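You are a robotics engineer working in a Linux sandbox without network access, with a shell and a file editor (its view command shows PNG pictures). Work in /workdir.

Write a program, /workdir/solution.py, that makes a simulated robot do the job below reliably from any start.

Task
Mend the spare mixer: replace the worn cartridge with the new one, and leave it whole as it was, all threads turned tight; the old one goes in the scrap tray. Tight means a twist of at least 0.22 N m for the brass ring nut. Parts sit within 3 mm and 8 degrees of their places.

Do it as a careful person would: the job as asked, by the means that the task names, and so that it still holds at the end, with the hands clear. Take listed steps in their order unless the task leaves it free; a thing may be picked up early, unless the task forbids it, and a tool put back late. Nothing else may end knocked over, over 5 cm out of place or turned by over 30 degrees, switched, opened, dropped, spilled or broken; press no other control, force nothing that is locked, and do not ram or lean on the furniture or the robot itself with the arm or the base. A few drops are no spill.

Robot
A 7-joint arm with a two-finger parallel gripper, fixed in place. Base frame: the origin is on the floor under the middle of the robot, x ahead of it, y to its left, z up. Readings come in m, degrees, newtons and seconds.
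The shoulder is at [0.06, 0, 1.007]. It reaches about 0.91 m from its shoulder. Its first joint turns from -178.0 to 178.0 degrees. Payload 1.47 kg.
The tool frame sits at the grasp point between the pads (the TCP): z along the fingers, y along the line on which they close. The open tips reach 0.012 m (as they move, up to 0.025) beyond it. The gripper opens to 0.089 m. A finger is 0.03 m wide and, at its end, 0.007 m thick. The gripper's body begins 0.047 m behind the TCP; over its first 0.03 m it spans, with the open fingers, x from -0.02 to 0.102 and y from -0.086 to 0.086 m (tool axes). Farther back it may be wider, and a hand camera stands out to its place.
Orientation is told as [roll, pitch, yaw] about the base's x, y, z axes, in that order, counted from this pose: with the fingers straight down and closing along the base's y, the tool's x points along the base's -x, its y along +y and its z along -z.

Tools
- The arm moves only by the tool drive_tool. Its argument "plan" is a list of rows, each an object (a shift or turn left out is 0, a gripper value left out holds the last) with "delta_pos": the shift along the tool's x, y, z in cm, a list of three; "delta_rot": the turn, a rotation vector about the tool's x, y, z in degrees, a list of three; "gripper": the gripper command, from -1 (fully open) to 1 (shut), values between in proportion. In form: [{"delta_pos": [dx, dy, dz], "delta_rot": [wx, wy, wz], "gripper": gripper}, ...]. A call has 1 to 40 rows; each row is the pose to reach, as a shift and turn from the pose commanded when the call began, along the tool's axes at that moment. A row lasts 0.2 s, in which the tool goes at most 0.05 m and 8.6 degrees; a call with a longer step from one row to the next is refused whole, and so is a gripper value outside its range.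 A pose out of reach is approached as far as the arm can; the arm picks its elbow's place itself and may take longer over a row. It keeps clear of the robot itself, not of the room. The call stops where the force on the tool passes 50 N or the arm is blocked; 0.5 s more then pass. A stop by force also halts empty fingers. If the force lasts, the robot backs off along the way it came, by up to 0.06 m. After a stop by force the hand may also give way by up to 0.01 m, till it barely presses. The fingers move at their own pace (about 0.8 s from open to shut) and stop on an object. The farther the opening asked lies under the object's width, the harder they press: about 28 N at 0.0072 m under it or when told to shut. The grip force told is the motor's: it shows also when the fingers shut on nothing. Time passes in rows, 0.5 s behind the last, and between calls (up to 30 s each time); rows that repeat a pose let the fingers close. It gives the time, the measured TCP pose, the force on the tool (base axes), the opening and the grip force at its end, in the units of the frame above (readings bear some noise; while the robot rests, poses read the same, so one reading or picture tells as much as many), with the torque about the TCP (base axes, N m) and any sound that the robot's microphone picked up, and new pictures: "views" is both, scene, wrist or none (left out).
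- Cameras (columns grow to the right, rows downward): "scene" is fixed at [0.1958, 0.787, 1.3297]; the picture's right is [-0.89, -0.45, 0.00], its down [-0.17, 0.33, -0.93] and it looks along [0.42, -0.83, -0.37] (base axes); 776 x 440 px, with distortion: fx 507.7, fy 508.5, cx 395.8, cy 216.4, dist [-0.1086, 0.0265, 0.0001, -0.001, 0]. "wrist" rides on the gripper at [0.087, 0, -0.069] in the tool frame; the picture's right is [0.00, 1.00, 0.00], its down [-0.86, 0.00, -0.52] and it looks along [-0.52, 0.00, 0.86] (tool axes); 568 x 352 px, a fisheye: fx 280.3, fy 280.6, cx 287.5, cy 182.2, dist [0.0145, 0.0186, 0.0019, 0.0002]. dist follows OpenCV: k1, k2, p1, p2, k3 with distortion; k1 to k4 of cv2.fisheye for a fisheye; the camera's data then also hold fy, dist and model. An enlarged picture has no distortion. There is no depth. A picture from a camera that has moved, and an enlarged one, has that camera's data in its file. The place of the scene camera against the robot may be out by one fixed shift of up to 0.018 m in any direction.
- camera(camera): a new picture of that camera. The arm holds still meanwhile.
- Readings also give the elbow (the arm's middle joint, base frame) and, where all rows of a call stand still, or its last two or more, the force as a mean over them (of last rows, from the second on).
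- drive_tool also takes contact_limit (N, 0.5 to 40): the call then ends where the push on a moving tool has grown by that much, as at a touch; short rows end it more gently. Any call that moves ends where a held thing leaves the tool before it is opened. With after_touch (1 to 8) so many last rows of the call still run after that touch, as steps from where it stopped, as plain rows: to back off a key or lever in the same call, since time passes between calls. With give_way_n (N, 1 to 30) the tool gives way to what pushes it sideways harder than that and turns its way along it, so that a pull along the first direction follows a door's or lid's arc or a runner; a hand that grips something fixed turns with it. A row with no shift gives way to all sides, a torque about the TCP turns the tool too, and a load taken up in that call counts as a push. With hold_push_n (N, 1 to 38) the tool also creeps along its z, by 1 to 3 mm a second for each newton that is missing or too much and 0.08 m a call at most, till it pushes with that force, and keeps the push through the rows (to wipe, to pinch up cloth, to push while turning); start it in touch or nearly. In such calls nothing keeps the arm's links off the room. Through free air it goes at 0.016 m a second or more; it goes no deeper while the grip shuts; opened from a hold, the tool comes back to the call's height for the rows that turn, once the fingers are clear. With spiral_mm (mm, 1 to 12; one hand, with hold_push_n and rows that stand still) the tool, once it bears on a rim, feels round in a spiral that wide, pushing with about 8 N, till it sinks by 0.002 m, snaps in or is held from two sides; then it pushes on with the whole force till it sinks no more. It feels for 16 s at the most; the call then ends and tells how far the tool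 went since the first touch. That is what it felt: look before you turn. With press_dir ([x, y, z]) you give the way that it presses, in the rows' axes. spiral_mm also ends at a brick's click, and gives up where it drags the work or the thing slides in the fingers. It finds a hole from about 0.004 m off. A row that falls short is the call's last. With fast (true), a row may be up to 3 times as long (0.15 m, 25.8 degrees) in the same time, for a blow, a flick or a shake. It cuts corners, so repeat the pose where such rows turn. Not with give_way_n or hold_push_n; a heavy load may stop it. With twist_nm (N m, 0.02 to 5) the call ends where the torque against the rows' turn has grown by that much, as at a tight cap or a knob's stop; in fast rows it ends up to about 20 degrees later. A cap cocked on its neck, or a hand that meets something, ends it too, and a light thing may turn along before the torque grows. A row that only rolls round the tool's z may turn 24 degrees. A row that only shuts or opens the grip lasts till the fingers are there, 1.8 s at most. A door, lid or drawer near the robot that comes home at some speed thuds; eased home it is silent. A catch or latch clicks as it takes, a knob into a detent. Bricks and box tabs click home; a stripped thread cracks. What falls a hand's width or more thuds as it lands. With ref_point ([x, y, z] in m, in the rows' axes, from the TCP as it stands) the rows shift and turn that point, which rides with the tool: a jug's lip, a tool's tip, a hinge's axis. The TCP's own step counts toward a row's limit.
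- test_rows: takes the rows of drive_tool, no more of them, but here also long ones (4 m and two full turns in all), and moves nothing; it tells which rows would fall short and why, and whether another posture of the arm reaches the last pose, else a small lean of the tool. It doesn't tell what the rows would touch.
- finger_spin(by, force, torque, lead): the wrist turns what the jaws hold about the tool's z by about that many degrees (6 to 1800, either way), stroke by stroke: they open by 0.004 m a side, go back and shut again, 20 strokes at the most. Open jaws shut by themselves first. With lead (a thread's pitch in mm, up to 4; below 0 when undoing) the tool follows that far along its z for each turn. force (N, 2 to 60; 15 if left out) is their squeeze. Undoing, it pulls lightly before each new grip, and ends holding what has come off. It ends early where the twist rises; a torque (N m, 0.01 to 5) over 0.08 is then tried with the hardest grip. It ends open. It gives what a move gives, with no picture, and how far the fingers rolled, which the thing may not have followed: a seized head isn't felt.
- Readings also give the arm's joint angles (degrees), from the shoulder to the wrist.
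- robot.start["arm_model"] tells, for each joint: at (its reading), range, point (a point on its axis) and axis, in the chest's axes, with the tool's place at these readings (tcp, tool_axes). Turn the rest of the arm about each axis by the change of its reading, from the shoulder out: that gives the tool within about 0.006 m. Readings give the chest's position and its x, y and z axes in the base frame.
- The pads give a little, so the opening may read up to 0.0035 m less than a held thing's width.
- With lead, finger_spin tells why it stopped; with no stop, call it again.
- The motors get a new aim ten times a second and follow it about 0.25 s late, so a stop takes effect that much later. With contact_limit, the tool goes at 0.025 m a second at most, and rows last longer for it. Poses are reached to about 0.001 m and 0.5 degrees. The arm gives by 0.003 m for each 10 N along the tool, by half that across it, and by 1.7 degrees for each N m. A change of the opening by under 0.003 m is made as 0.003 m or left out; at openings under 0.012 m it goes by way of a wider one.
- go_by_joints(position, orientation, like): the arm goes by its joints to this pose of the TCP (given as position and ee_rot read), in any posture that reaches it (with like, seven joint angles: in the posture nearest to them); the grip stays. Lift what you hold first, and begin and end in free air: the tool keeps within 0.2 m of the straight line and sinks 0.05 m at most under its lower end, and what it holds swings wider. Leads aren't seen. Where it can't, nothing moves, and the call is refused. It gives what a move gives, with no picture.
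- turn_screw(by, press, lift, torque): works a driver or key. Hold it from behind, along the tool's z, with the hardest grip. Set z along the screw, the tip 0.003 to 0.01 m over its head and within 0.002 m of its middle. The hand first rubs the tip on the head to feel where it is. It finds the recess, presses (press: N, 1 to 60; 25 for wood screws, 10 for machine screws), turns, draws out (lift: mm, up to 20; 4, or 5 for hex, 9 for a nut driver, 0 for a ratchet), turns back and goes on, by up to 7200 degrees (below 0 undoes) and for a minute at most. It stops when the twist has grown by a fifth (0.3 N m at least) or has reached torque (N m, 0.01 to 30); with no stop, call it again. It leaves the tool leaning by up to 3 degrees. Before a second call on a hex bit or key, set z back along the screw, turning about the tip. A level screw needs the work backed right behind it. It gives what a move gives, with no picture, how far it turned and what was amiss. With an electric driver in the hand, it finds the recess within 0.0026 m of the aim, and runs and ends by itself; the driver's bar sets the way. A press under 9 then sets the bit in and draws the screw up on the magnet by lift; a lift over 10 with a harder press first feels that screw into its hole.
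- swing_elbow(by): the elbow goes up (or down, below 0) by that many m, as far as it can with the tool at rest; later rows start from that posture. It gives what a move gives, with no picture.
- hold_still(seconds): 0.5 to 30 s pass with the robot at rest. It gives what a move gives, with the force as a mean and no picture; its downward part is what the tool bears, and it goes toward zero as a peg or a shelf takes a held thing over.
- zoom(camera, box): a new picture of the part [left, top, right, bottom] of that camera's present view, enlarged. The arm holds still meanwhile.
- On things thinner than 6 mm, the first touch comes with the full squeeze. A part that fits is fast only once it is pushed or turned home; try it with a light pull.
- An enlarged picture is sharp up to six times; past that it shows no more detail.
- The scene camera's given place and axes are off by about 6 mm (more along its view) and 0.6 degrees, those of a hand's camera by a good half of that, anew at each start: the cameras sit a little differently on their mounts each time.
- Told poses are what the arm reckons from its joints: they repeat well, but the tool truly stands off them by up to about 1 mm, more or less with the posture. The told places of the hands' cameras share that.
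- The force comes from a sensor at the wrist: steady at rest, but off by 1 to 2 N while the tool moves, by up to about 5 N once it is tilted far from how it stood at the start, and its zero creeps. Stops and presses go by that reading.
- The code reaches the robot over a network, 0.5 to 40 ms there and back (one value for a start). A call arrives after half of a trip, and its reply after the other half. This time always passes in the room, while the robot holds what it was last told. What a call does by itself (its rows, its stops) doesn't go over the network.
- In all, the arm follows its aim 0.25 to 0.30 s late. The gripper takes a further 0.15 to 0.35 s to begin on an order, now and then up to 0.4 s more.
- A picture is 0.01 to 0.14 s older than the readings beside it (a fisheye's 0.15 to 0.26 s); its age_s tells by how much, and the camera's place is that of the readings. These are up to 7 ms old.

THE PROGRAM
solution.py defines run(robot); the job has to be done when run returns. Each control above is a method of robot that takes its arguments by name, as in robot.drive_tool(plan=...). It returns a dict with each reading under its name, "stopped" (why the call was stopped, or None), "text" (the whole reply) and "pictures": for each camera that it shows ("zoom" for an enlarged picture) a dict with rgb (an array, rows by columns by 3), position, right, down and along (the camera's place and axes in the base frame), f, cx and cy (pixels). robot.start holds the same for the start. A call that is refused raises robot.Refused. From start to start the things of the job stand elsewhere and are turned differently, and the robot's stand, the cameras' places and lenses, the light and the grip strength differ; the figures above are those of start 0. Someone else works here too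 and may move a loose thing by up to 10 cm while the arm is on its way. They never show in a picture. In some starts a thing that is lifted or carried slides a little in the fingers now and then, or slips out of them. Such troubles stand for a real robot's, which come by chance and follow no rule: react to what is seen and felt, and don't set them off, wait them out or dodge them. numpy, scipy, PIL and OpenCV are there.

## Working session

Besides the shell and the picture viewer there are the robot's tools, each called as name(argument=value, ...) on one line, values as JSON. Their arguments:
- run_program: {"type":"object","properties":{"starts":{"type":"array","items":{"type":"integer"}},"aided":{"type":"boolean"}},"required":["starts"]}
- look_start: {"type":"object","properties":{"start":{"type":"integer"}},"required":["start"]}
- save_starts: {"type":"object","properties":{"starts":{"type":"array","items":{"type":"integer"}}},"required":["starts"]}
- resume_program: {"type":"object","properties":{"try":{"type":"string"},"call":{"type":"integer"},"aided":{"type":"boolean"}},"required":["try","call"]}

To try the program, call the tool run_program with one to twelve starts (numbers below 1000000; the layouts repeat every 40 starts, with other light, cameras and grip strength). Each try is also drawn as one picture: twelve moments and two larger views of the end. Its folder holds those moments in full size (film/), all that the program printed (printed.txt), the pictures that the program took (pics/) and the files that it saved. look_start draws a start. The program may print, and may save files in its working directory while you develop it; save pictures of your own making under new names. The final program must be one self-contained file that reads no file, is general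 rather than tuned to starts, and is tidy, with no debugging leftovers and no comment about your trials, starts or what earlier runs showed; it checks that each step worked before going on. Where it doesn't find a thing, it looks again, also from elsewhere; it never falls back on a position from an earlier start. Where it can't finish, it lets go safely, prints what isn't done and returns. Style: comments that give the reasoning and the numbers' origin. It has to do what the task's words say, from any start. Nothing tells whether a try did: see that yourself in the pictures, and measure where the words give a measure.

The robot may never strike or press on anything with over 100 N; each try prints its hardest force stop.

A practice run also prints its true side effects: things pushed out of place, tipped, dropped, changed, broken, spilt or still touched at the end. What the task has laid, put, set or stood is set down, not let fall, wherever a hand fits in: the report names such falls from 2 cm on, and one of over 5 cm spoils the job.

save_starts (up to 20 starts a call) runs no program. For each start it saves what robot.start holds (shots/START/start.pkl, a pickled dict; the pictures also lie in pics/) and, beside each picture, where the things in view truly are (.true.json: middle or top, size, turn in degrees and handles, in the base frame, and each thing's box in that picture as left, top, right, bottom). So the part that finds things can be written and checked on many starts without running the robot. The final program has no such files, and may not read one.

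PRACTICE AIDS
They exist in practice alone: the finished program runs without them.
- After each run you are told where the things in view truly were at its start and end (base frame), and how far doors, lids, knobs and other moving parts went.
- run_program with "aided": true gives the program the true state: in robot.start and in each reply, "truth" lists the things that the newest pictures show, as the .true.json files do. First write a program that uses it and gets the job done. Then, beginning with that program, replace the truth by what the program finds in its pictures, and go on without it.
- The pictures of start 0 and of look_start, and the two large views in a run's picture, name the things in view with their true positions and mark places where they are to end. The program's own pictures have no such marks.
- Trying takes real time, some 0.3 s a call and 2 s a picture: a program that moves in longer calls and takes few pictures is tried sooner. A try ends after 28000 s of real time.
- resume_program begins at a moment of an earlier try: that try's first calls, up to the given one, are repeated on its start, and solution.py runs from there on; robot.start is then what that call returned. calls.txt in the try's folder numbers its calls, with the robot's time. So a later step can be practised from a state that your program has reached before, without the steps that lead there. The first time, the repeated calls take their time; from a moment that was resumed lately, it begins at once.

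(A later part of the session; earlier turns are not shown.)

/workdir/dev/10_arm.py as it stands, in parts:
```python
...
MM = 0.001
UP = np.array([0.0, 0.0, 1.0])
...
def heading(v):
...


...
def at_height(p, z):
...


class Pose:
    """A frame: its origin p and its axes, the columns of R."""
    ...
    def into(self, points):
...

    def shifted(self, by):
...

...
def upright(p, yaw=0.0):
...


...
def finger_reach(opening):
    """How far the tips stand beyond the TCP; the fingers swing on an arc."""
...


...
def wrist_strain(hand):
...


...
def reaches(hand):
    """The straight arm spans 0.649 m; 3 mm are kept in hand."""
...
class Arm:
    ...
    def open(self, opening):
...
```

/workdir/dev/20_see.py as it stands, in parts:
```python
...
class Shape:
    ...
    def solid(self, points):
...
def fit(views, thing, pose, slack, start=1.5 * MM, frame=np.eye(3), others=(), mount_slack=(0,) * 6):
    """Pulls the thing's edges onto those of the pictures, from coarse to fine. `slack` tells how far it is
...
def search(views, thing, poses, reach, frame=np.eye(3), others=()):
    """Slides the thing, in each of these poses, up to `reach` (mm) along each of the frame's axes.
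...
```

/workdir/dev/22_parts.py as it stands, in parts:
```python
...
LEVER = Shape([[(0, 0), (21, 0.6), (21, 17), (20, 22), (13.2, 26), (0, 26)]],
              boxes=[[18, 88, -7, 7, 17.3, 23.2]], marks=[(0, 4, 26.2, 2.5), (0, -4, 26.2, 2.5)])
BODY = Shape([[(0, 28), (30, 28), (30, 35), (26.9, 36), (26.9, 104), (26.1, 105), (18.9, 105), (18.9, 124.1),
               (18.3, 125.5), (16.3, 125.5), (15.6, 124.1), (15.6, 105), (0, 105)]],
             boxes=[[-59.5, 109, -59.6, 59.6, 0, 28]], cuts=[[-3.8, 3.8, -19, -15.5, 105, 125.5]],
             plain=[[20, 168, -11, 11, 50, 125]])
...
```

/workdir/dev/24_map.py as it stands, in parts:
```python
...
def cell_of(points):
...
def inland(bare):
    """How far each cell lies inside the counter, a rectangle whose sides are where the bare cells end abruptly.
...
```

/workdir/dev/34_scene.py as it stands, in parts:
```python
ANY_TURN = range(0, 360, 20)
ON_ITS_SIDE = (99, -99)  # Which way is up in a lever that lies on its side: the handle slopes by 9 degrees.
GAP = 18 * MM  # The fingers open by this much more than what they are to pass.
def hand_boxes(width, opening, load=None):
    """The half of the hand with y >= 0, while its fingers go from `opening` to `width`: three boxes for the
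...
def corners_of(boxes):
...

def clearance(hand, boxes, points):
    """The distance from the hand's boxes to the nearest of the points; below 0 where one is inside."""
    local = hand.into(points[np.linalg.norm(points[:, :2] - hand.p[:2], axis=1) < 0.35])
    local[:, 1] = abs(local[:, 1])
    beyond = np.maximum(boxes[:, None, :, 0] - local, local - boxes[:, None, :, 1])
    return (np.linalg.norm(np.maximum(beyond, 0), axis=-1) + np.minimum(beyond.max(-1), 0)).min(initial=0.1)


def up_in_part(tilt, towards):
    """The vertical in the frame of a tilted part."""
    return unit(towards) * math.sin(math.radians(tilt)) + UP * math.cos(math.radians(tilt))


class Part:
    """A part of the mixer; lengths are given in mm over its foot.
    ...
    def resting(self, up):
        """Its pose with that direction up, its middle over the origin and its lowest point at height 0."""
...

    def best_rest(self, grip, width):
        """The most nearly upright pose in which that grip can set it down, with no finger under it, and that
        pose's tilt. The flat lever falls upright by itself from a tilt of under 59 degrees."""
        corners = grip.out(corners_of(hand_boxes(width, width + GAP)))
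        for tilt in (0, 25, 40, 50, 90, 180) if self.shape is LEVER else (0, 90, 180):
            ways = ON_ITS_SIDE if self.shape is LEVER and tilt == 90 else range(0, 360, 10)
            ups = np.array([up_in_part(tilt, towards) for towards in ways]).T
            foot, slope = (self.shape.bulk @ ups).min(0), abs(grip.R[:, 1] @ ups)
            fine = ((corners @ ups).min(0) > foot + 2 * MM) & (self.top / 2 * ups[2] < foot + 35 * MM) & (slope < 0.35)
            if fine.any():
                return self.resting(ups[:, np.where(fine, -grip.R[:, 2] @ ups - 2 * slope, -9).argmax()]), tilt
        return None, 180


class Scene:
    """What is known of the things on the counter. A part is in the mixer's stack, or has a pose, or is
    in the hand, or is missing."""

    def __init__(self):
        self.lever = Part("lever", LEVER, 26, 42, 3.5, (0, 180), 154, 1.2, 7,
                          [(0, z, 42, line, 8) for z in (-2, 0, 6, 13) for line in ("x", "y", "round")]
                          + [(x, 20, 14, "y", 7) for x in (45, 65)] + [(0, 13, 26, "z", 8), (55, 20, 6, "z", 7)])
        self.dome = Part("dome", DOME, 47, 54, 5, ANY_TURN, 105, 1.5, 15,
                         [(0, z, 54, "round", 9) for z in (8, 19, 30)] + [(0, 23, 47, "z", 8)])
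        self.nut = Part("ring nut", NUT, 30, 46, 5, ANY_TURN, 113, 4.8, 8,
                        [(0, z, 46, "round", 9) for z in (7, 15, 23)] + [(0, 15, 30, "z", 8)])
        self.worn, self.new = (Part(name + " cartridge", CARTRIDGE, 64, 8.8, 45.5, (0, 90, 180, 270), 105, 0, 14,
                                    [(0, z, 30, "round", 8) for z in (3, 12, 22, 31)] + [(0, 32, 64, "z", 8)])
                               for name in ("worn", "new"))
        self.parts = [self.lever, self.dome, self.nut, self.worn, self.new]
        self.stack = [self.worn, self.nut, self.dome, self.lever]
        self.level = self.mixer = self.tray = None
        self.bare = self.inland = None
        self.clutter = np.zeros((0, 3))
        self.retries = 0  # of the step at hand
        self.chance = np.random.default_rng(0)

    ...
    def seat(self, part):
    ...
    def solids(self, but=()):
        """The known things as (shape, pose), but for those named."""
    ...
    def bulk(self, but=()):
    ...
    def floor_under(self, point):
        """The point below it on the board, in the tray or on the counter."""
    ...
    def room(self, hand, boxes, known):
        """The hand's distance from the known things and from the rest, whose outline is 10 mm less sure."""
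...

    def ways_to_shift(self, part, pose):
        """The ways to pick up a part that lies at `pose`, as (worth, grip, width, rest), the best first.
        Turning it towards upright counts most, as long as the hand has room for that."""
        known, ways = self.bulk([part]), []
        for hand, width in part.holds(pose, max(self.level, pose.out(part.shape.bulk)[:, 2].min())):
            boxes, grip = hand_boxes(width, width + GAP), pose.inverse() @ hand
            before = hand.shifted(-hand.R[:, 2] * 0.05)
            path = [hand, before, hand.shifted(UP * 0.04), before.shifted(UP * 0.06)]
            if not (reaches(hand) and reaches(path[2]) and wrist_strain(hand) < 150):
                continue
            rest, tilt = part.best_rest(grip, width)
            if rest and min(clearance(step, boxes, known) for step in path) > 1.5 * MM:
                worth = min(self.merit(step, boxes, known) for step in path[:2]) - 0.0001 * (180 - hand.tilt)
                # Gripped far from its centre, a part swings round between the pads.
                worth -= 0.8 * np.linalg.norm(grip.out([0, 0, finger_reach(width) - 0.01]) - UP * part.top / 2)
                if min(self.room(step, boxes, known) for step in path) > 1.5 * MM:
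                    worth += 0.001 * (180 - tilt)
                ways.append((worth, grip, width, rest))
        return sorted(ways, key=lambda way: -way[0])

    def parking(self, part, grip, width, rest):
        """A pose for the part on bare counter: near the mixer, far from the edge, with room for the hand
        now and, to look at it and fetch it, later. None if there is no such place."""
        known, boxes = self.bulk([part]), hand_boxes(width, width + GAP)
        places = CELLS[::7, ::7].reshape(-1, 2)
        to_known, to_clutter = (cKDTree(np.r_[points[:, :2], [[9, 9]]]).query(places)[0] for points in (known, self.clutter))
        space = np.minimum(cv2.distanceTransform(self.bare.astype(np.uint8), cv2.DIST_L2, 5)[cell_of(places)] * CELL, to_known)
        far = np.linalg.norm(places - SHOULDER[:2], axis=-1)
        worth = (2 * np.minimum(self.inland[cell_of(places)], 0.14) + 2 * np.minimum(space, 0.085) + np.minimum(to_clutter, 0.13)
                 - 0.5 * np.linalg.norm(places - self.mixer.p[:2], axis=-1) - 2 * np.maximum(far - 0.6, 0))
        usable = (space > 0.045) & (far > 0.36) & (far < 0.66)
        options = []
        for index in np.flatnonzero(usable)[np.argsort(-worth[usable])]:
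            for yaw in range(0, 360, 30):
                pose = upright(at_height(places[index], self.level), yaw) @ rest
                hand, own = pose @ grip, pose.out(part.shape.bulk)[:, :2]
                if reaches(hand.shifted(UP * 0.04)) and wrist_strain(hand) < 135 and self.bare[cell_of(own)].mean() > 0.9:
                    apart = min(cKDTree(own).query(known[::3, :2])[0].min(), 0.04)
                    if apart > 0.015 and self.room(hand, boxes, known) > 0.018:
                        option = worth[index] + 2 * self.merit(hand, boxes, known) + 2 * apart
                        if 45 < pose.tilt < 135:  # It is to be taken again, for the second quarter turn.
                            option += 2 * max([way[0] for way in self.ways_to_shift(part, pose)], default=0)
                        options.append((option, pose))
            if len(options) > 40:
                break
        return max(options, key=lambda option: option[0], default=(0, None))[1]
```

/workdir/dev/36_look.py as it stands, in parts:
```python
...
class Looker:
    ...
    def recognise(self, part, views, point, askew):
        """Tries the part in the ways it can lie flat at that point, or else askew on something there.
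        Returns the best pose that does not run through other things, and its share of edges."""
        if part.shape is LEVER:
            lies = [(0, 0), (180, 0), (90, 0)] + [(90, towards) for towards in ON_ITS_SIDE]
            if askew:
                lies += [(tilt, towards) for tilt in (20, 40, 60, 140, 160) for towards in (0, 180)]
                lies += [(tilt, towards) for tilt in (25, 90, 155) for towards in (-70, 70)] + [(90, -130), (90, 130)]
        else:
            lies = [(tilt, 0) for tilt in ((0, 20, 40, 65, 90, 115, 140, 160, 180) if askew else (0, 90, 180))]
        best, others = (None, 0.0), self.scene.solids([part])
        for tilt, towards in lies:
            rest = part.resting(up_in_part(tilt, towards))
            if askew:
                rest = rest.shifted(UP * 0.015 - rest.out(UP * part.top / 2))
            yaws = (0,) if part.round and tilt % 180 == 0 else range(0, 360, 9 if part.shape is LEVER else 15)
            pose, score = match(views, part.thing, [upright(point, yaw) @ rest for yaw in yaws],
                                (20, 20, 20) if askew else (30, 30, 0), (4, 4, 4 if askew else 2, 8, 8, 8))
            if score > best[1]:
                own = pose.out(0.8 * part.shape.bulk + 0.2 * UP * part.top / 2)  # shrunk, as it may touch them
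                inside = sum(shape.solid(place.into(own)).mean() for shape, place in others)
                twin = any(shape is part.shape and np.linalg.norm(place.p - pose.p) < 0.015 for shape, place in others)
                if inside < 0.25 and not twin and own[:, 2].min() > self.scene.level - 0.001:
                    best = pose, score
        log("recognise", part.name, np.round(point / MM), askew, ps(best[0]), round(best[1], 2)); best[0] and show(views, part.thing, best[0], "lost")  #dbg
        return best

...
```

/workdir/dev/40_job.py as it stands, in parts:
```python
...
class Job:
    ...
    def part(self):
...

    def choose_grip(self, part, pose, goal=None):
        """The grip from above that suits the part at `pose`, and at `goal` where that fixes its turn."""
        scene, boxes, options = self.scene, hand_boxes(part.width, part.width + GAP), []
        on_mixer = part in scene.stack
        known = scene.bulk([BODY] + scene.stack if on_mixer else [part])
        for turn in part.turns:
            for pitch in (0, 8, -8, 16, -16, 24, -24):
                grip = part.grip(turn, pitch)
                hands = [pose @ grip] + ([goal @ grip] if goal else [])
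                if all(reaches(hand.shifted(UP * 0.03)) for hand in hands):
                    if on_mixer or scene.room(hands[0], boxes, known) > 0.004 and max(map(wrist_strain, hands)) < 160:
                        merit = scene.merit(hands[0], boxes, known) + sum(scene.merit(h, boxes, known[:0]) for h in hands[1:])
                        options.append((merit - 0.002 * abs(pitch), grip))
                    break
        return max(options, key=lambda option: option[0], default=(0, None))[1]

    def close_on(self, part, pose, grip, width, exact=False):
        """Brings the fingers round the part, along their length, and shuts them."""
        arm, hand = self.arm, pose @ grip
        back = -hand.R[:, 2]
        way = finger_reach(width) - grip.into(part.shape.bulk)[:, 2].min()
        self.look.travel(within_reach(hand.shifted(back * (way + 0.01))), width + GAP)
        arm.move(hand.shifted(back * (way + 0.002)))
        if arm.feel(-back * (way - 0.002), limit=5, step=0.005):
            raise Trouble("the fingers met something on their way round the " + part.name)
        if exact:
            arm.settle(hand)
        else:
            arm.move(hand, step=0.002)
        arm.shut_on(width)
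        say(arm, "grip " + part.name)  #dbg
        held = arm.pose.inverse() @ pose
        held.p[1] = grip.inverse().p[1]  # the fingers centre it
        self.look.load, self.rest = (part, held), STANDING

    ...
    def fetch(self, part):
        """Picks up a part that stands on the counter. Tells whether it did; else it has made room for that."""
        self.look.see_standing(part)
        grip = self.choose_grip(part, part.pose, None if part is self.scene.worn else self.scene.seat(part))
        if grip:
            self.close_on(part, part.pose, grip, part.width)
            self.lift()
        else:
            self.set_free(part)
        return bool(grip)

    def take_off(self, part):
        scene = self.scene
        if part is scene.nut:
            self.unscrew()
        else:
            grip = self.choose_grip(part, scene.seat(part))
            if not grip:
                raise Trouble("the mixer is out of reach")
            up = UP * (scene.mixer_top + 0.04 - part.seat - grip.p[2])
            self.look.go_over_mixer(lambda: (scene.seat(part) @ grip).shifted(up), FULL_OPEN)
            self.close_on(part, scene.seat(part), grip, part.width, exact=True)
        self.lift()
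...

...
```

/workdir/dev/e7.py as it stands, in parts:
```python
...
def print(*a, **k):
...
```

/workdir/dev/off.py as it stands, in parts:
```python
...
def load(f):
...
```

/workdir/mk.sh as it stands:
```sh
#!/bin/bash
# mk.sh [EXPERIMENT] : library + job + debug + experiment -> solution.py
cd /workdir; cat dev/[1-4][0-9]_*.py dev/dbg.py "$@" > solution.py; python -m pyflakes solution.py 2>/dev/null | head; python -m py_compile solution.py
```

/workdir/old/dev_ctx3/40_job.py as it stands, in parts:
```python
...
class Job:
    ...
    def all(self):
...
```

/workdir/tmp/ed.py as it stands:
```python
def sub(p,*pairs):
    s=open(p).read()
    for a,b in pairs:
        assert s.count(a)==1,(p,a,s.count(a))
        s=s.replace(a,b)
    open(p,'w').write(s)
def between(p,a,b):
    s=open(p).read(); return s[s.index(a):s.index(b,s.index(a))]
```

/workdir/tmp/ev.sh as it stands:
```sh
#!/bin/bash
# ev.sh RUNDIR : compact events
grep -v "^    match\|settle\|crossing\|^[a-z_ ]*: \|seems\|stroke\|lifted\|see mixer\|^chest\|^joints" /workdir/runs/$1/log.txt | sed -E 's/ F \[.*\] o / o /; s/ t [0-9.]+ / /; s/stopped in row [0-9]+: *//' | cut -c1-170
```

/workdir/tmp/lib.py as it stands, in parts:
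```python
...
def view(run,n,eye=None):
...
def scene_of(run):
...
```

```bash
cd /workdir && tmp/ev.sh 044_start120 | grep -v recognise | sed -n '/GYM 4/,$p' | head -14; grep "touched\|survey" runs/044_start120/log.txt; ls runs/044_start120/fit_*second* | tail -3; ls runs/044_start120/film | tail -3
```

```text
GYM 4 new cartridge ok 190
see new cartridge [556.6, 168.1, 865.7] yaw -147.8 tilt 0.0 0.69
  rib [0.55, 0.09, 0.0, -0.11] [556.6, 168.1, 865.7] yaw -147.0 tilt 0.0
   grip new cartridge [556.6, 168.0, 935.8] o 0.0091 28.0   J [-17, 15, 39, 107, -11, 61, -97]
FAKE DROP new cartridge [626. 124. 220.]
TROUBLE dropped
STEP finding the new cartridge 941.1
second look [673.3, 97.4, 982.0] yaw 25.5 tilt 20.5 0.32
changed [[611.0, 172.0], [659.0, 208.0]]
second look [645.6, 170.8, 880.7] yaw 95.9 tilt 90.2 0.56
STEP standing up the new cartridge 1041.5
   TROUBLE the fingers cannot get at the new cartridge [614.2, 167.0, 970.3] o 0.0888 0.1   J [-1, 22, 22, 89, -9, 71, -114]
STEP finding the new cartridge 1045.4
second look [645.7, 170.1, 880.5] yaw 93.6 tilt 90.2 0.48
touched -2.7 [671.9, 95.4, 865.7] yaw -145.2 tilt 0.0 0.66 [-0.27  2.82  2.72] [-0.08 -0.23  0.05]
survey [545.0, 253.0, 865.7] yaw 0.0 tilt 0.0 [641.0, 316.0, 865.7] yaw 60.0 tilt 0.0
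runs/044_start120/fit_129_second1.jpg
runs/044_start120/fit_133_second0.jpg
runs/044_start120/fit_133_second1.jpg
09_924s.png
10_1090s.png
11_1265s.png
```

```bash
cd /workdir && python tmp/grid.py tmp/g.jpg 3 500 runs/044_start120/fit_133_second0.jpg runs/044_start120/fit_133_second1.jpg runs/044_start120/film/10_1090s.png $(ls runs/044_start116/fit_*lost0.jpg | sed -n '4,9p'); tmp/ev.sh 044_start116 | sed -n '/GYM 5/,/GYM 6/p' | cut -c1-150
```

```text
GYM 5 lever ok 0
see dome [641.2, -250.8, 865.4] yaw -120.0 tilt 0.0 0.68
   grip dome [641.0, -250.7, 891.9] o 0.0541 27.8   J [-35, 37, 17, 79, -11, 66, 3]
FAKE DROP dome [ 641. -251.  123.]
TROUBLE dropped
STEP finding the dome 706.9
recognise dome [ 641. -251.  865.] False [611.2, -242.6, 891.9] yaw 76.2 tilt 91.1 0.03
changed [[713.0, -173.0]]
recognise dome [ 713. -173.  865.] False [709.9, -170.2, 910.9] yaw -0.6 tilt 179.9 0.68
second look [710.1, -170.3, 910.7] yaw -10.4 tilt 179.9 0.67
STEP standing up the dome 790.3
shift dome [-0.  0.  7.] 0.171 w 54 hand [708.4, -173.3, 915.3] yaw -120.0 tilt 165.0 to tilt 90 hand tilt 105
   grip dome [707.7, -173.3, 915.8] o 0.0541 28.0   J [-13, 42, -11, 68, 24, 70, 91]
   set down dome, off by 0.3 [572.6, -281.8, 896.4] o 0.0541 27.4 J [-52, 24, 5, 121, 99, 63, -144]
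STEP finding the dome 851.4
recognise dome [ 599. -272.  865.] False [591.2, -255.7, 893.7] yaw -77.4 tilt 94.9 0.28
changed [[599.0, -272.0], [851.0, -158.0], [635.0, -320.0]]
recognise dome [ 599. -272.  865.] False [601.3, -297.5, 889.9] yaw 170.7 tilt 90.8 0.29
recognise dome [ 851. -158.  865.] False [825.1, -138.1, 863.9] yaw -0.3 tilt 3.5 0.22
recognise dome [ 635. -320.  865.] False [624.1, -303.0, 893.5] yaw -45.0 tilt 85.7 0.19
recognise dome [581.  91. 893.] False None 0.0
recognise dome [649. 107. 893.] False None 0.0
recognise dome [594.  33. 893.] False [619.9, 4.5, 918.6] yaw -3.6 tilt 85.2 0.2
recognise dome [662.  48. 893.] False None 0.0
recognise dome [608. -26. 893.] False [623.5, -32.4, 919.0] yaw 1.2 tilt 87.4 0.21
recognise dome [676. -10. 893.] False [676.0, -18.8, 940.4] yaw 0.6 tilt 176.7 0.11
recognise dome [639. 250. 869.] False [647.5, 259.5, 896.5] yaw -167.2 tilt 91.7 0.27
recognise dome [ 599. -272.  865.] True [593.2, -257.6, 902.5] yaw -73.8 tilt 113.6 0.23
recognise dome [ 599. -272.  865.] True [592.5, -257.1, 903.4] yaw -74.7 tilt 111.5 0.25
recognise dome [ 851. -158.  865.] True [821.7, -121.3, 890.9] yaw -61.1 tilt 92.7 0.22
recognise dome [ 635. -320.  865.] True [633.3, -320.7, 896.5] yaw 133.2 tilt 93.0 0.13
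recognise dome [581.  91. 893.] True None 0.0
recognise dome [649. 107. 893.] True None 0.0
recognise dome [594.  33. 893.] True None 0.0
recognise dome [662.  48. 893.] True [689.5, 77.1, 917.0] yaw 15.5 tilt 88.2 0.21
recognise dome [608. -26. 893.] True [602.8, -38.2, 951.1] yaw 0.0 tilt 177.3 0.12
recognise dome [676. -10. 893.] True [663.7, -14.3, 900.7] yaw -89.9 tilt 40.1 0.12
recognise dome [639. 250. 869.] True [653.4, 259.0, 872.5] yaw 15.2 tilt 19.9 0.21
   TROUBLE the dome is not to be seen [639.9, 250.5, 1129.7] o 0.0889 0.0   J [21, 36, 5, 42, -4, 97, 121]
STEP finding the dome 1060.4
recognise dome [ 599. -272.  865.] False [601.1, -296.3, 890.9] yaw -126.5 tilt 88.3 0.24
changed [[599.0, -272.0], [635.0, -320.0]]
recognise dome [ 599. -272.  865.] False [592.6, -257.0, 893.2] yaw -57.5 tilt 93.9 0.24
recognise dome [ 635. -320.  865.] False [580.1, -294.1, 893.1] yaw 148.2 tilt 89.8 0.16
recognise dome [581.  91. 893.] False None 0.0
recognise dome [649. 107. 893.] False None 0.0
recognise dome [594.  33. 893.] False [619.9, 4.7, 918.8] yaw -0.2 tilt 85.3 0.19
recognise dome [662.  48. 893.] False None 0.0
recognise dome [608. -26. 893.] False [624.1, -34.3, 919.2] yaw 1.5 tilt 89.8 0.19
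recognise dome [676. -10. 893.] False [657.2, -3.5, 937.9] yaw 5.4 tilt 171.8 0.12
recognise dome [639. 250. 869.] False [634.9, 262.1, 894.7] yaw -14.6 tilt 90.1 0.3
recognise dome [ 599. -272.  865.] True [601.7, -296.7, 890.4] yaw -89.0 tilt 87.0 0.24
recognise dome [ 599. -272.  865.] True [602.6, -288.9, 875.1] yaw -74.9 tilt 39.1 0.23
recognise dome [ 635. -320.  865.] True None 0.0
recognise dome [581.  91. 893.] True None 0.0
recognise dome [649. 107. 893.] True None 0.0
recognise dome [594.  33. 893.] True None 0.0
recognise dome [662.  48. 893.] True [689.5, 76.9, 917.6] yaw 15.4 tilt 88.1 0.2
recognise dome [608. -26. 893.] True [597.7, -39.1, 936.3] yaw 0.1 tilt 178.3 0.1
recognise dome [676. -10. 893.] True None 0.0
recognise dome [639. 250. 869.] True [626.1, 239.0, 868.8] yaw -133.2 tilt 23.6 0.27
   TROUBLE the dome is not to be seen [640.2, 250.4, 1129.8] o 0.0889 0.1   J [4, 44, 55, 38, -38, 103, 132]
STEP finding the dome 1262.8
recognise dome [ 599. -272.  865.] False [602.0, -297.1, 889.3] yaw -70.6 tilt 87.8 0.26
changed [[599.0, -272.0], [851.0, -158.0], [635.0, -320.0]]
recognise dome [ 599. -272.  865.] False [576.9, -282.1, 892.6] yaw -94.0 tilt 89.8 0.51
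second look [576.8, -282.1, 892.4] yaw 30.1 tilt 90.2 0.47
STEP standing up the dome 1339.7
shift dome [ 1.  0. 30.] 0.272 w 54 hand [608.2, -270.7, 905.0] yaw 19.9 tilt 165.0 to tilt 0 hand tilt 105
   grip dome [607.7, -270.9, 904.7] o 0.0536 27.6   J [-20, 41, -4, 67, -8, 82, -41]
   set down dome, off by -0.3 [588.5, -256.9, 897.9] o 0.0536 27.7 J [-57, 28, 12, 115, 88, 65, -141]
STEP putting on the new cartridge 1370.6
GYM 6 dome ok 664
```

View /workdir/tmp/g.jpg

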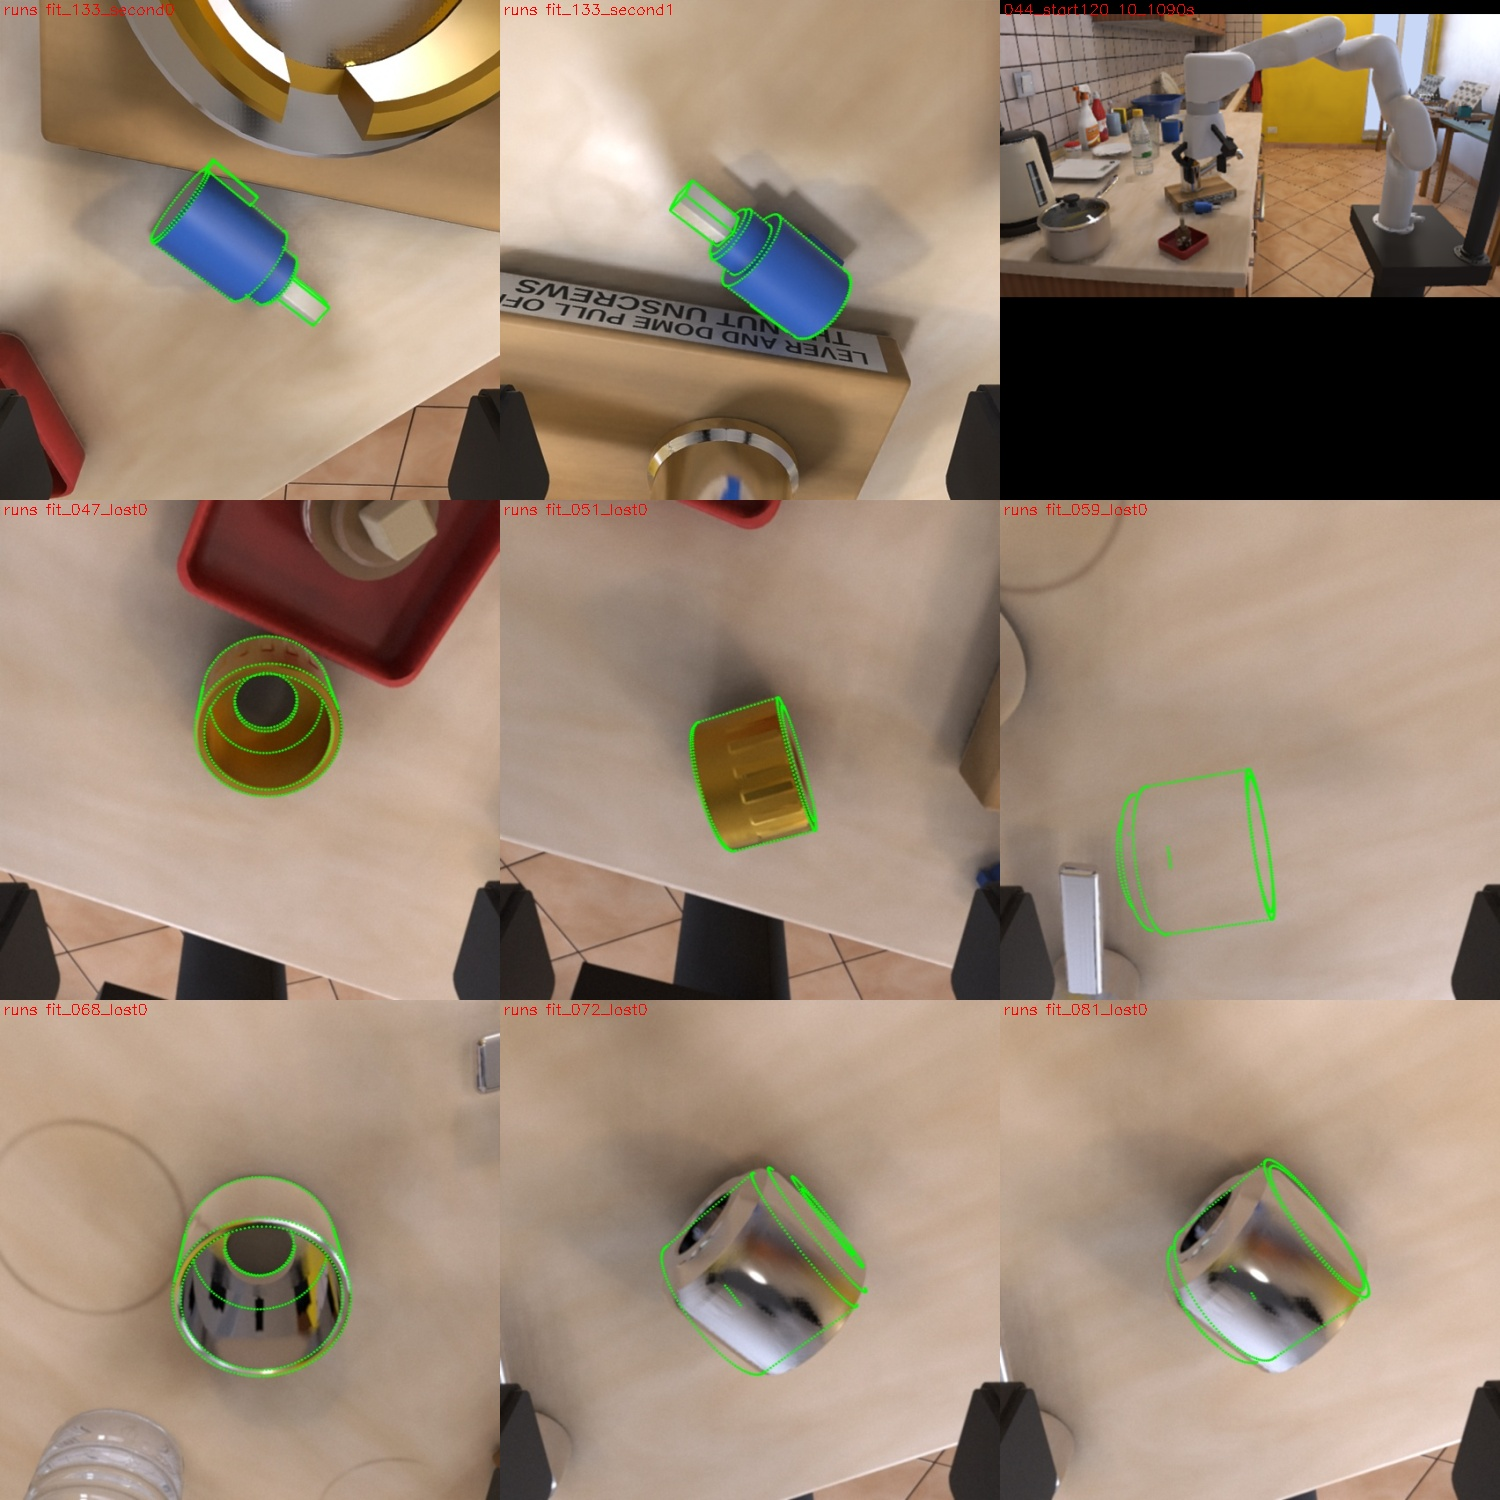

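```bash
cd /workdir && ls runs/044_start116/fit_*lost0.jpg | sed 's/.*fit_//' | tr '\n' ' '; cat > tmp/t_dome.py <<'E'
from lib import *
import time
S.log=lambda *a: None
sc=Scene(); part=sc.dome
for n in (72,81,106,115,133,142):
    try: vs=[view('044_start116',n-1),view('044_start116',n)]
    except Exception as e: print(n,e); continue
    rest=part.resting(up_in_part(90,0)); point=np.array([.599,-.272,.8654])
    t=time.time()
    f=search(vs,part.thing,[upright(point,y)@rest for y in range(0,360,15)],(30,30,0)); t1=time.time()
    r=[fit(vs,part.thing,p,(4,4,2,8,8,8),30/18*MM) for s,p in f[:10]]
    print(n,[round(float(s),2) for s,p in f[:10]],[round(s,2) for p,s in r],round(t1-t,1),round(time.time()-t1,1))
E
python tmp/t_dome.py
```

```text
023_lost0.jpg 032_lost0.jpg 038_lost0.jpg 047_lost0.jpg 051_lost0.jpg 059_lost0.jpg 068_lost0.jpg 072_lost0.jpg 081_lost0.jpg 083_lost0.jpg 085_lost0.jpg 091_lost0.jpg 095_lost0.jpg 097_lost0.jpg 099_lost0.jpg 101_lost0.jpg 110_lost0.jpg 112_lost0.jpg 118_lost0.jpg 122_lost0.jpg 124_lost0.jpg 126_lost0.jpg 128_lost0.jpg 137_lost0.jpg 142_lost0.jpg 151_lost0.jpg 72 [0.55, 0.55, 0.49, 0.49, 0.46, 0.46, 0.43, 0.42, 0.41, 0.39] [0.29, 0.29, 0.28, 0.25, 0.56, 0.21, 0.42, 0.55, 0.2, 0.23] 0.1 0.5
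81 [0.55, 0.55, 0.5, 0.49, 0.47, 0.45, 0.45, 0.42, 0.41, 0.39] [0.29, 0.27, 0.24, 0.27, 0.54, 0.22, 0.42, 0.55, 0.24, 0.42] 0.1 0.5
106 [0.45, 0.41, 0.4, 0.37, 0.36, 0.35, 0.34, 0.33, 0.33, 0.33] [0.55, 0.49, 0.48, 0.35, 0.28, 0.55, 0.29, 0.29, 0.5, 0.28] 0.1 0.0
115 [] [] 0.0 0.0
133 [0.43, 0.42, 0.41, 0.35, 0.33, 0.33, 0.32, 0.32, 0.3, 0.27] [0.39, 0.49, 0.55, 0.35, 0.27, 0.25, 0.35, 0.57, 0.26, 0.23] 0.1 0.0
142 [0.48, 0.38, 0.34, 0.32, 0.32, 0.32, 0.27, 0.27, 0.24, 0.24] [0.0, 0.0, 0.0, 0.0, 0.0, 0.0, 0.0, 0.0, 0.0, 0.0] 0.1 0.0
```

```bash
cd /workdir && cp -r dev old/dev_ctx5 && cat > tmp/e.py <<'E'
from ed import *
J,SC,L='dev/40_job.py','dev/34_scene.py','dev/36_look.py'
old=between(J,'    def choose_grip','    def close_on')
sub(J,(old,''),
 ('grip = self.choose_grip(part, part.pose, None if part is self.scene.worn else self.scene.seat(part))','grip = self.scene.usual_grip(part, part.pose)'),
 ('grip = self.choose_grip(part, scene.seat(part))','grip = scene.usual_grip(part, scene.seat(part))'))
sub(SC,('    def ways_to_shift(','''    def usual_grip(self, part, pose):
        """The grip from above that suits the part where it stands at `pose`, and on its seat. None if there is none."""
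        boxes, options = hand_boxes(part.width, part.width + GAP), []
        on_mixer = part in self.stack
        known = self.bulk([BODY] + self.stack if on_mixer else [part])
        poses = [pose] if on_mixer or part is self.worn or part.round else [pose, self.seat(part)]
        for turn in part.turns:
            for pitch in (0, 8, -8, 16, -16, 24, -24):
                grip = part.grip(turn, pitch)
                hands = [place @ grip for place in poses]
                if all(reaches(hand.shifted(UP * 0.03)) for hand in hands):
                    if on_mixer or self.room(hands[0], boxes, known) > 0.004 and max(map(wrist_strain, hands)) < 160:
                        merit = self.merit(hands[0], boxes, known) + sum(self.merit(h, boxes, known[:0]) for h in hands[1:])
                        options.append((merit - 0.002 * abs(pitch), grip))
                    break
        return max(options, key=lambda option: option[0], default=(0, None))[1]

    def ways_to_shift('''))
sub(L,('(4, 4, 4 if askew else 2, 8, 8, 8))','(4, 4, 4 if askew else 2, 8, 8, 8), tries=8)'))
E
PYTHONPATH=tmp python tmp/e.py; grep -n "def hand_for_seat" -A4 dev/40_job.py; grep -n "round" dev/40_job.py
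```

```text
158:    def hand_for_seat(self, height):
159-        """The hand that holds its part upright, `height` over the counter on the mixer's axis."""
160-        return self.scene.mixer @ Pose(UP * height) @ self.grip
161-
162-    def over_seat(self):
27:        """Brings the fingers round the part, along their length, and shuts them."""
34:            raise Trouble("the fingers met something on their way round the " + part.name)
91:                log("shift", part.name, np.round(grip.out([0, 0, finger_reach(width) - 0.01]) / MM), round(merit, 3), "w", round(width / MM), "hand", ps(pose @ grip), "to tilt", round(rest.tilt), "hand tilt", round((rest @ grip).tilt))  #dbg
167:        after that does the hand feel round for the way in, since this can drag the loose mixer along."""
262:        log("home", part.name, round(high / MM, 1))  #dbg
```

```bash
cd /workdir && cat > tmp/e.py <<'E'
from ed import *
J,SC,L='dev/40_job.py','dev/34_scene.py','dev/36_look.py'
sub(SC,(' or part is self.worn or part.round else',' or part is self.worn else'),
(between(SC,'    def best_rest','class Scene'),'''    def best_rest(self, grip, width):
        """The most nearly upright pose in which that grip can set it down, and the tilt at which it comes to lie.
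        The flat lever falls upright by itself from a tilt of under 59 degrees. A finger may be under its handle
        then, but would tip it over from under its hub."""
        corners = grip.out(corners_of(hand_boxes(width, width + GAP)))
        for tilt in (0, 25, 35, 45, 90, 180) if self.shape is LEVER else (0, 90, 180):
            rolls = self.shape is LEVER and tilt == 90
            ways = np.array(ON_ITS_SIDE if rolls else range(0, 360, 10))
            ups = np.array([up_in_part(tilt, towards) for towards in ways]).T
            foot, slope = (self.shape.bulk @ ups).min(0), abs(grip.R[:, 1] @ ups)
            fine = ((corners @ ups).min(0) > foot + 2 * MM) & (self.top / 2 * ups[2] < foot + 35 * MM)
            fine &= (slope < 0.35) | (width < 7 * MM)
            if fine.any():
                worth = abs(ways) if rolls else -grip.R[:, 2] @ ups - 2 * slope
                return self.resting(ups[:, np.where(fine, worth, -9).argmax()]), tilt * (tilt > 45)
        return None, 180


'''),
('ON_ITS_SIDE = (99, -99)  # Which way is up in a lever that lies on its side: the handle slopes by 9 degrees.',
 '''# Which way is up in a lever on its side. At rest its handle slopes down by 9 degrees; if raised, it rolls to that.
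ON_ITS_SIDE = (99, -99, 85, -85, 70, -70, 55, -55)'''),
('''[(0, z, 42, line, 8) for z in (-2, 0, 6, 13) for line in ("x", "y", "round")]
                          + [(x, 20, 14, "y", 7) for x in (45, 65)] + [(0, 13, 26, "z", 8), (55, 20, 6, "z", 7)])''',
 '''[(0, z, 42, line, 8) for z in (1, 6, 13) for line in ("y", "round")] + [(0, 13, 26, "z", 8)]
                          + [(x, 20, width, line, 7) for x in (40, 65) for width, line in ((14, "y"), (6, "z"))])'''),
('''for z in (3, 12, 22, 31)] + [(0, 32, 64, "z", 8)])''','''for z in (3, 12, 22, 31)]
                                    + [(0, 61, 10, "round", 6), (0, 32, 64, "z", 8)])'''),
('worth += 0.001 * (180 - tilt)','worth += 0.002 * (180 - tilt)'),
('''                        if 45 < pose.tilt < 135:  # It is to be taken again, for the second quarter turn.
                            option += 2 * max([way[0] for way in self.ways_to_shift(part, pose)], default=0)
''','''                        if pose.tilt > 50:  # It is to be taken again, for the next quarter turn.
                            option += 2 * max([way[0] for way in self.ways_to_shift(part, pose)], default=0)
                        elif pose.tilt < 5 and not self.usual_grip(part, pose):
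                            continue
'''))
sub(L,('[(90, towards) for towards in ON_ITS_SIDE]','[(90, towards) for towards in ON_ITS_SIDE[:2]]'))
E
PYTHONPATH=tmp python tmp/e.py; ./mk.sh
cat > tmp/mc.py <<'E'
# Monte Carlo of the righting planner: mc.py N part [part..]
from lib import *
import time,collections
S.log=lambda *a: None
RUNS=['044_start116','044_start118','044_start119','044_start120','039_start101','039_start102','039_start103','039_start105','039_start107','039_start110']
def scene(run):
    f='/workdir/tmp/sc_%s.pkl'%run
    if not os.path.exists(f):
        s,_=scene_of(run); pickle.dump((s.mixer,s.level,s.new.pose,s.tray,s.bare,s.inland,s.clutter),open(f,'wb'))
    s=Scene(); s.mixer,s.level,s.new.pose,s.tray,s.bare,s.inland,s.clutter=pickle.load(open(f,'rb'))
    for p in (s.lever,s.dome,s.nut):
        g=s.usual_grip(p,s.seat(p)); s.stack.remove(p); p.pose=s.parking(p,g,p.width,Pose(np.zeros(3)))
    s.stack=[]; s.worn.pose=s.tray@Pose(UP*.004)
    return s
def lie(part,rng):
    if part.shape is LEVER: return [(0,0),(180,0),(180,0),(90,99),(90,-99)][rng.integers(5)]
    return [(0,0),(90,rng.uniform(0,360)),(90,rng.uniform(0,360)),(180,0)][rng.integers(4 if part.round else 3)]
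def place(s,part,rng):
    while True:
        l=lie(part,rng); p=s.mixer.p+[*rng.normal(0,.09,2),0]; p=s.floor_under(p)
        pose=upright(p,rng.uniform(0,360))@part.resting(up_in_part(*l)); own=pose.out(part.shape.bulk)+UP*.001
        if any(sh.solid(pl.into(own)).any() for sh,pl in s.solids([part])): continue
        if s.inland[cell_of(p)]<.02 or (len(s.clutter) and cKDTree(s.clutter[:,:2]).query(own[:,:2])[0].min()<.02): continue
        if p[2]>s.level+.02 and not BODY.solid(s.mixer.into(at_height(pose.out(UP*part.top/2),s.level+.01))[None])[0]: continue
        return pose,l
def chain(s,part):
    out=[]
    for k in range(5):
        pose=part.pose
        if pose.tilt<4 and pose.p[2]<s.level+.003 and s.usual_grip(part,pose): return out,True
        for merit,grip,width,rest in s.ways_to_shift(part,pose)[:12]:
            new=s.parking(part,grip,width,rest)
            if new: break
        else: return out,False
        out.append('%d/w%d/%s'%(round(new.tilt),round(width/MM),','.join('%d'%v for v in grip.out([0,0,finger_reach(width)-.008])/MM)))
        if new.tilt<50: new=upright(at_height(new.p,s.level),heading(new.R[:,0]))
        elif part.shape is LEVER and new.tilt<100:
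            side=99 if new.R[2,1]>0 else -99
            r=part.resting(up_in_part(90,side)); new=upright(at_height(new.out(UP*.013),s.level),heading(new.R[:,2])-heading(r.R[:,2]))@r
            new=new.shifted(at_height(new.out(part.middle)-new.out(UP*.013),0))
        part.pose=new
    return out,False
if __name__=='__main__':
    rng=np.random.default_rng(1); fails=[]
    for name in sys.argv[2:]:
        tally=collections.Counter(); t=time.time()
        for run in RUNS:
            s=scene(run); part=getattr(s,name)
            for i in range(int(sys.argv[1])):
                pose,l=place(s,part,rng); part.pose=pose
                out,ok=chain(s,part); tally[l[0],ok,len(out)]+=1
                loc=s.mixer.into(pose.out(UP*part.top/2))/MM
                if not ok or len(out)>2 or os.environ.get('V'): print(run[-3:],name,l[0],'local',loc.round(),'ok' if ok else 'FAIL',out,flush=True)
                if not ok: fails.append((run,name,pose))
        print(name,sorted(tally.items()),round(time.time()-t),flush=True)
    pickle.dump(fails,open('/workdir/tmp/fails.pkl','wb'))
E
cd tmp; V=1 timeout 550 python mc.py 3 lever
```

```text
116 lever 180 local [42. 32. 41.] FAIL []
116 lever 0 local [-77. 104.  13.] ok ['0/w42/0,0,14']
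116 lever 180 local [ 139. -112.   13.] ok ['90/w42/0,0,0', '45/w6/39,0,19']
118 lever 90 local [173.  41.  21.] FAIL []
118 lever 90 local [167. -89.  21.] ok ['90/w26/0,0,13', '45/w6/39,0,20', '0/w42/0,0,14']
118 lever 0 local [  7. 164.  13.] ok []
119 lever 0 local [   3. -117.   13.] ok ['0/w14/40,0,20']
119 lever 90 local [125.  68.  21.] FAIL []
119 lever 180 local [ 79. 215.  13.] ok ['180/w42/0,0,0', '90/w42/0,0,1', '45/w6/39,0,20', '0/w42/0,0,14']
120 lever 180 local [152. 101.  13.] ok ['180/w42/0,0,5', '90/w42/0,0,1', '45/w6/39,0,20', '0/w14/40,0,20']
120 lever 90 local [  97. -135.   21.] ok ['45/w6/39,0,20', '0/w14/40,0,20']
120 lever 180 local [ 65. -96.  13.] ok ['180/w42/0,0,0', '90/w42/0,0,1', '45/w6/39,0,20']
101 lever 180 local [   5. -112.   13.] ok ['90/w42/0,0,0', '45/w6/39,0,20', '0/w42/0,0,14']
101 lever 90 local [164.  27.  21.] ok ['90/w42/0,0,0', '45/w6/40,0,19', '0/w42/0,0,14']
101 lever 180 local [-60. 181.  13.] ok ['180/w42/0,0,9', '90/w42/0,0,1', '45/w6/39,0,19', '0/w42/0,0,14']
```

```bash
cd /workdir/tmp && cat > prof.py <<'E'
from mc import *
import cProfile,pstats
s=scene('044_start116'); part=s.lever
pose=upright([.55,-.15,s.level],30)@part.resting(up_in_part(180,0))
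t=time.time(); w=s.ways_to_shift(part,pose); print(len(w),time.time()-t, len(s.clutter), len(s.bulk()), len(part.shape.bulk))
cProfile.run('s.ways_to_shift(part,pose)','/tmp/p'); pstats.Stats('/tmp/p').sort_stats('cumtime').print_stats(12)
E
python prof.py | cut -c1-150
```

```text
218 2.4223361015319824 3290 3602 249
Sat Dec 26 06:59:00 2026    /tmp/p

         1004648 function calls (1002904 primitive calls) in 2.643 seconds

   Ordered by: cumulative time
   List reduced from 122 to 12 due to restriction <12>

   ncalls  tottime  percall  cumtime  percall filename:lineno(function)
        1    0.000    0.000    2.643    2.643 {built-in method builtins.exec}
        1    0.000    0.000    2.643    2.643 <string>:1(<module>)
        1    0.006    0.006    2.643    2.643 /workdir/solution.py:903(ways_to_shift)
     4516    0.498    0.000    2.153    0.000 /workdir/solution.py:718(clearance)
 2453/709    0.002    0.000    2.151    0.003 {built-in method builtins.min}
    23685    1.534    0.000    1.534    0.000 {method 'reduce' of 'numpy.ufunc' objects}
     4516    0.002    0.000    0.980    0.000 {method 'max' of 'numpy.ndarray' objects}
     1365    0.001    0.000    0.881    0.001 /workdir/solution.py:914(<genexpr>)
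     1090    0.001    0.000    0.818    0.001 /workdir/solution.py:918(<genexpr>)
      872    0.001    0.000    0.818    0.001 /workdir/solution.py:860(room)
```

```bash
cd /workdir && cat > tmp/e.py <<'E'
from ed import *
J,SC,L='dev/40_job.py','dev/34_scene.py','dev/36_look.py'
sub(SC,(between(SC,'def clearance','def up_in_part'),'''def clearance(hand, boxes, points):
    """The distance from the hand's boxes to the nearest of the points, up to 50 mm; below 0 where one is inside."""
    local = hand.R.T @ (points - hand.p).T
    local[1] = abs(local[1])
    low, high = boxes.T[..., None]
    local = local[:, None, ((local > low.min(1) - 0.05) & (local < high.max(1) + 0.05)).all(0)]
    beyond = np.maximum(low - local, local - high)
    return (np.linalg.norm(np.maximum(beyond, 0), axis=0) + np.minimum(beyond.max(0), 0)).min(initial=0.05)


'''),
(between(SC,'        options = []\n        for index in np.flatnonzero(usable)','        return max(options, key=lambda option: option[0], default=(0, None))[1]'),
'''        options = []
        for index in np.flatnonzero(usable)[np.argsort(-worth[usable])]:
            for yaw in range(0, 360, 30):
                pose = upright(at_height(places[index], self.level), yaw) @ rest
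                hand, own = pose @ grip, pose.out(part.shape.bulk)[:, :2]
                if reaches(hand.shifted(UP * 0.04)) and wrist_strain(hand) < 135 and self.bare[cell_of(own)].mean() > 0.9:
                    apart = min(nearest_known.query(own)[0].min(), 0.04)
                    if apart > 0.015 and self.room(hand, boxes, known) > 0.018 and (pose.tilt > 5 or self.usual_grip(part, pose)):
                        options.append((worth[index] + 2 * self.merit(hand, boxes, known) + 2 * apart, pose))
            if len(options) > 40:
                break
        if rest.tilt > 50:  # It is to be taken again, for the next quarter turn.
            options = [(merit + 2 * max([way[0] for way in self.ways_to_shift(part, pose)], default=0), pose)
                       for merit, pose in sorted(options, key=lambda option: -option[0])[:20]]
'''),
('''        to_known, to_clutter = (cKDTree(np.r_[points[:, :2], [[9, 9]]]).query(places)[0] for points in (known, self.clutter))
''','''        nearest_known, nearest_clutter = (cKDTree(np.r_[points[:, :2], [[9, 9]]]) for points in (known, self.clutter))
        to_known, to_clutter = nearest_known.query(places)[0], nearest_clutter.query(places)[0]
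'''),
('Part("lever", LEVER, 26, 42, 3.5, (0, 180),','Part("lever", LEVER, 26, 42, 3.5, (0, 180, 25, -25, 155, -155),'),
('options.append((merit - 0.002 * abs(pitch), grip))','options.append((merit - 0.002 * abs(pitch) - 0.03 * (turn % 90 > 0 and not part.round), grip))'),
)
E
PYTHONPATH=tmp python tmp/e.py; ./mk.sh; cd tmp; python prof.py | head -1; (timeout 560 python mc.py 4 lever > mc1.txt &  timeout 560 python mc.py 4 new nut dome > mc2.txt; wait); cat mc1.txt mc2.txt
```

```text
218 0.6297035217285156 3290 3602 249
116 lever 180 local [42. 32. 41.] FAIL []
116 lever 90 local [178.   5.  21.] FAIL []
118 lever 90 local [167. -89.  21.] ok ['90/w26/0,0,13', '45/w6/39,0,20', '0/w42/0,0,14']
118 lever 90 local [ 65. -91.  21.] FAIL []
118 lever 90 local [-84. -20.  21.] FAIL []
119 lever 90 local [125.  68.  21.] FAIL []
119 lever 180 local [ 79. 215.  13.] ok ['180/w42/0,0,0', '90/w42/0,0,1', '45/w6/39,0,20', '0/w42/0,0,14']
119 lever 0 local [ 48. -90.  13.] FAIL []
120 lever 180 local [ 65. -96.  13.] ok ['180/w42/0,0,0', '90/w42/0,0,1', '45/w6/39,0,20']
120 lever 180 local [ 65. -91.  13.] ok ['180/w42/0,0,0', '90/w42/0,0,1', '45/w6/57,0,20']
120 lever 180 local [100. 110.  13.] ok ['180/w42/0,0,0', '90/w42/0,0,0', '45/w6/39,0,20']
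120 lever 180 local [-149.  119.   13.] ok ['180/w42/0,0,7', '90/w42/0,0,6', '45/w6/39,0,20']
101 lever 180 local [-19.  93.  13.] ok ['180/w42/0,0,0', '90/w42/0,0,0', '45/w6/39,0,20']
101 lever 180 local [-96.  27.  13.] ok ['180/w42/0,0,0', '90/w42/0,0,1', '90/w26/0,0,13', '45/w6/39,0,20']
102 lever 90 local [143.  63.  21.] FAIL []
102 lever 180 local [-90.  -7.  13.] ok ['180/w42/0,0,5', '90/w42/0,0,1', '45/w6/39,0,19']
105 lever 90 local [-2. 94. 21.] FAIL []
107 lever 180 local [164.  81.  13.] FAIL []
107 lever 180 local [ 84. 138.  13.] ok ['180/w42/0,0,1', '90/w42/0,0,1', '45/w6/39,0,20']
107 lever 90 local [-78. -71.  21.] FAIL []
110 lever 180 local [-179.   37.   13.] FAIL ['180/w42/0,0,1', '180/w42/0,0,13', '180/w42/0,0,12', '180/w42/0,0,12', '180/w42/0,0,12']
lever [((0, False, 0), 1), ((0, True, 0), 1), ((0, True, 1), 3), ((90, False, 0), 7), ((90, True, 1), 6), ((90, True, 2), 2), ((90, True, 3), 1), ((180, False, 0), 2), ((180, False, 5), 1), ((180, True, 2), 7), ((180, True, 3), 7), ((180, True, 4), 2)] 283
119 new 90 local [33. 87. 15.] FAIL []
107 new 90 local [50. 87. 15.] FAIL []
new [((0, True, 0), 8), ((0, True, 1), 11), ((90, False, 0), 2), ((90, True, 1), 7), ((90, True, 2), 12)] 70
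116 nut 180 local [-89. -44.  15.] ok ['90/w46/0,0,12', '90/w30/0,0,15', '0/w46/0,0,22']
118 nut 180 local [84. 84. 15.] ok ['180/w46/0,0,7', '90/w46/0,0,12', '90/w30/0,0,14', '0/w46/0,0,22']
119 nut 90 local [137.  -5.  23.] FAIL []
119 nut 180 local [-38. -90.  15.] ok ['90/w46/0,0,10', '90/w46/0,0,14', '0/w46/0,0,22']
119 nut 180 local [-54. 125.  15.] ok ['180/w46/0,0,15', '90/w46/0,0,12', '90/w30/0,0,14', '0/w46/0,0,22']
120 nut 180 local [  22. -123.   15.] ok ['180/w46/0,0,7', '90/w46/0,0,7', '90/w30/0,0,14', '0/w46/0,0,22']
101 nut 90 local [40. 47. 51.] FAIL []
101 nut 90 local [-35. -96.  23.] FAIL []
102 nut 180 local [-41. 130.  15.] ok ['180/w46/0,0,15', '90/w46/0,0,12', '90/w46/0,0,15', '0/w46/0,0,22']
102 nut 90 local [ 35. -43.  51.] FAIL []
103 nut 90 local [-63.  96.  23.] FAIL []
103 nut 0 local [-36.  93.  15.] FAIL []
110 nut 180 local [-122.   -2.   15.] ok ['180/w46/0,0,7', '90/w46/0,0,13', '90/w30/0,0,15', '0/w46/0,0,22']
110 nut 0 local [140.  32.  15.] FAIL []
nut [((0, False, 0), 2), ((0, True, 0), 2), ((0, True, 1), 5), ((90, False, 0), 5), ((90, True, 1), 4), ((90, True, 2), 13), ((180, True, 2), 2), ((180, True, 3), 2), ((180, True, 4), 5)] 157
118 dome 90 local [44. 92. 27.] FAIL []
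102 dome 180 local [-20.  56.  52.] ok ['180/w54/0,0,8', '90/w54/0,0,19', '0/w54/0,0,29']
103 dome 90 local [ -6. 135.  27.] FAIL ['90/w47/0,0,22', '90/w47/0,0,22', '90/w47/0,0,22', '90/w47/0,0,22', '90/w47/0,0,22']
107 dome 180 local [-64. 110.  24.] ok ['180/w54/0,0,8', '90/w54/0,0,19', '0/w54/0,0,29']
dome [((0, True, 0), 7), ((0, True, 1), 2), ((90, False, 0), 1), ((90, False, 5), 1), ((90, True, 1), 4), ((90, True, 2), 10), ((180, True, 2), 13), ((180, True, 3), 2)] 149
```

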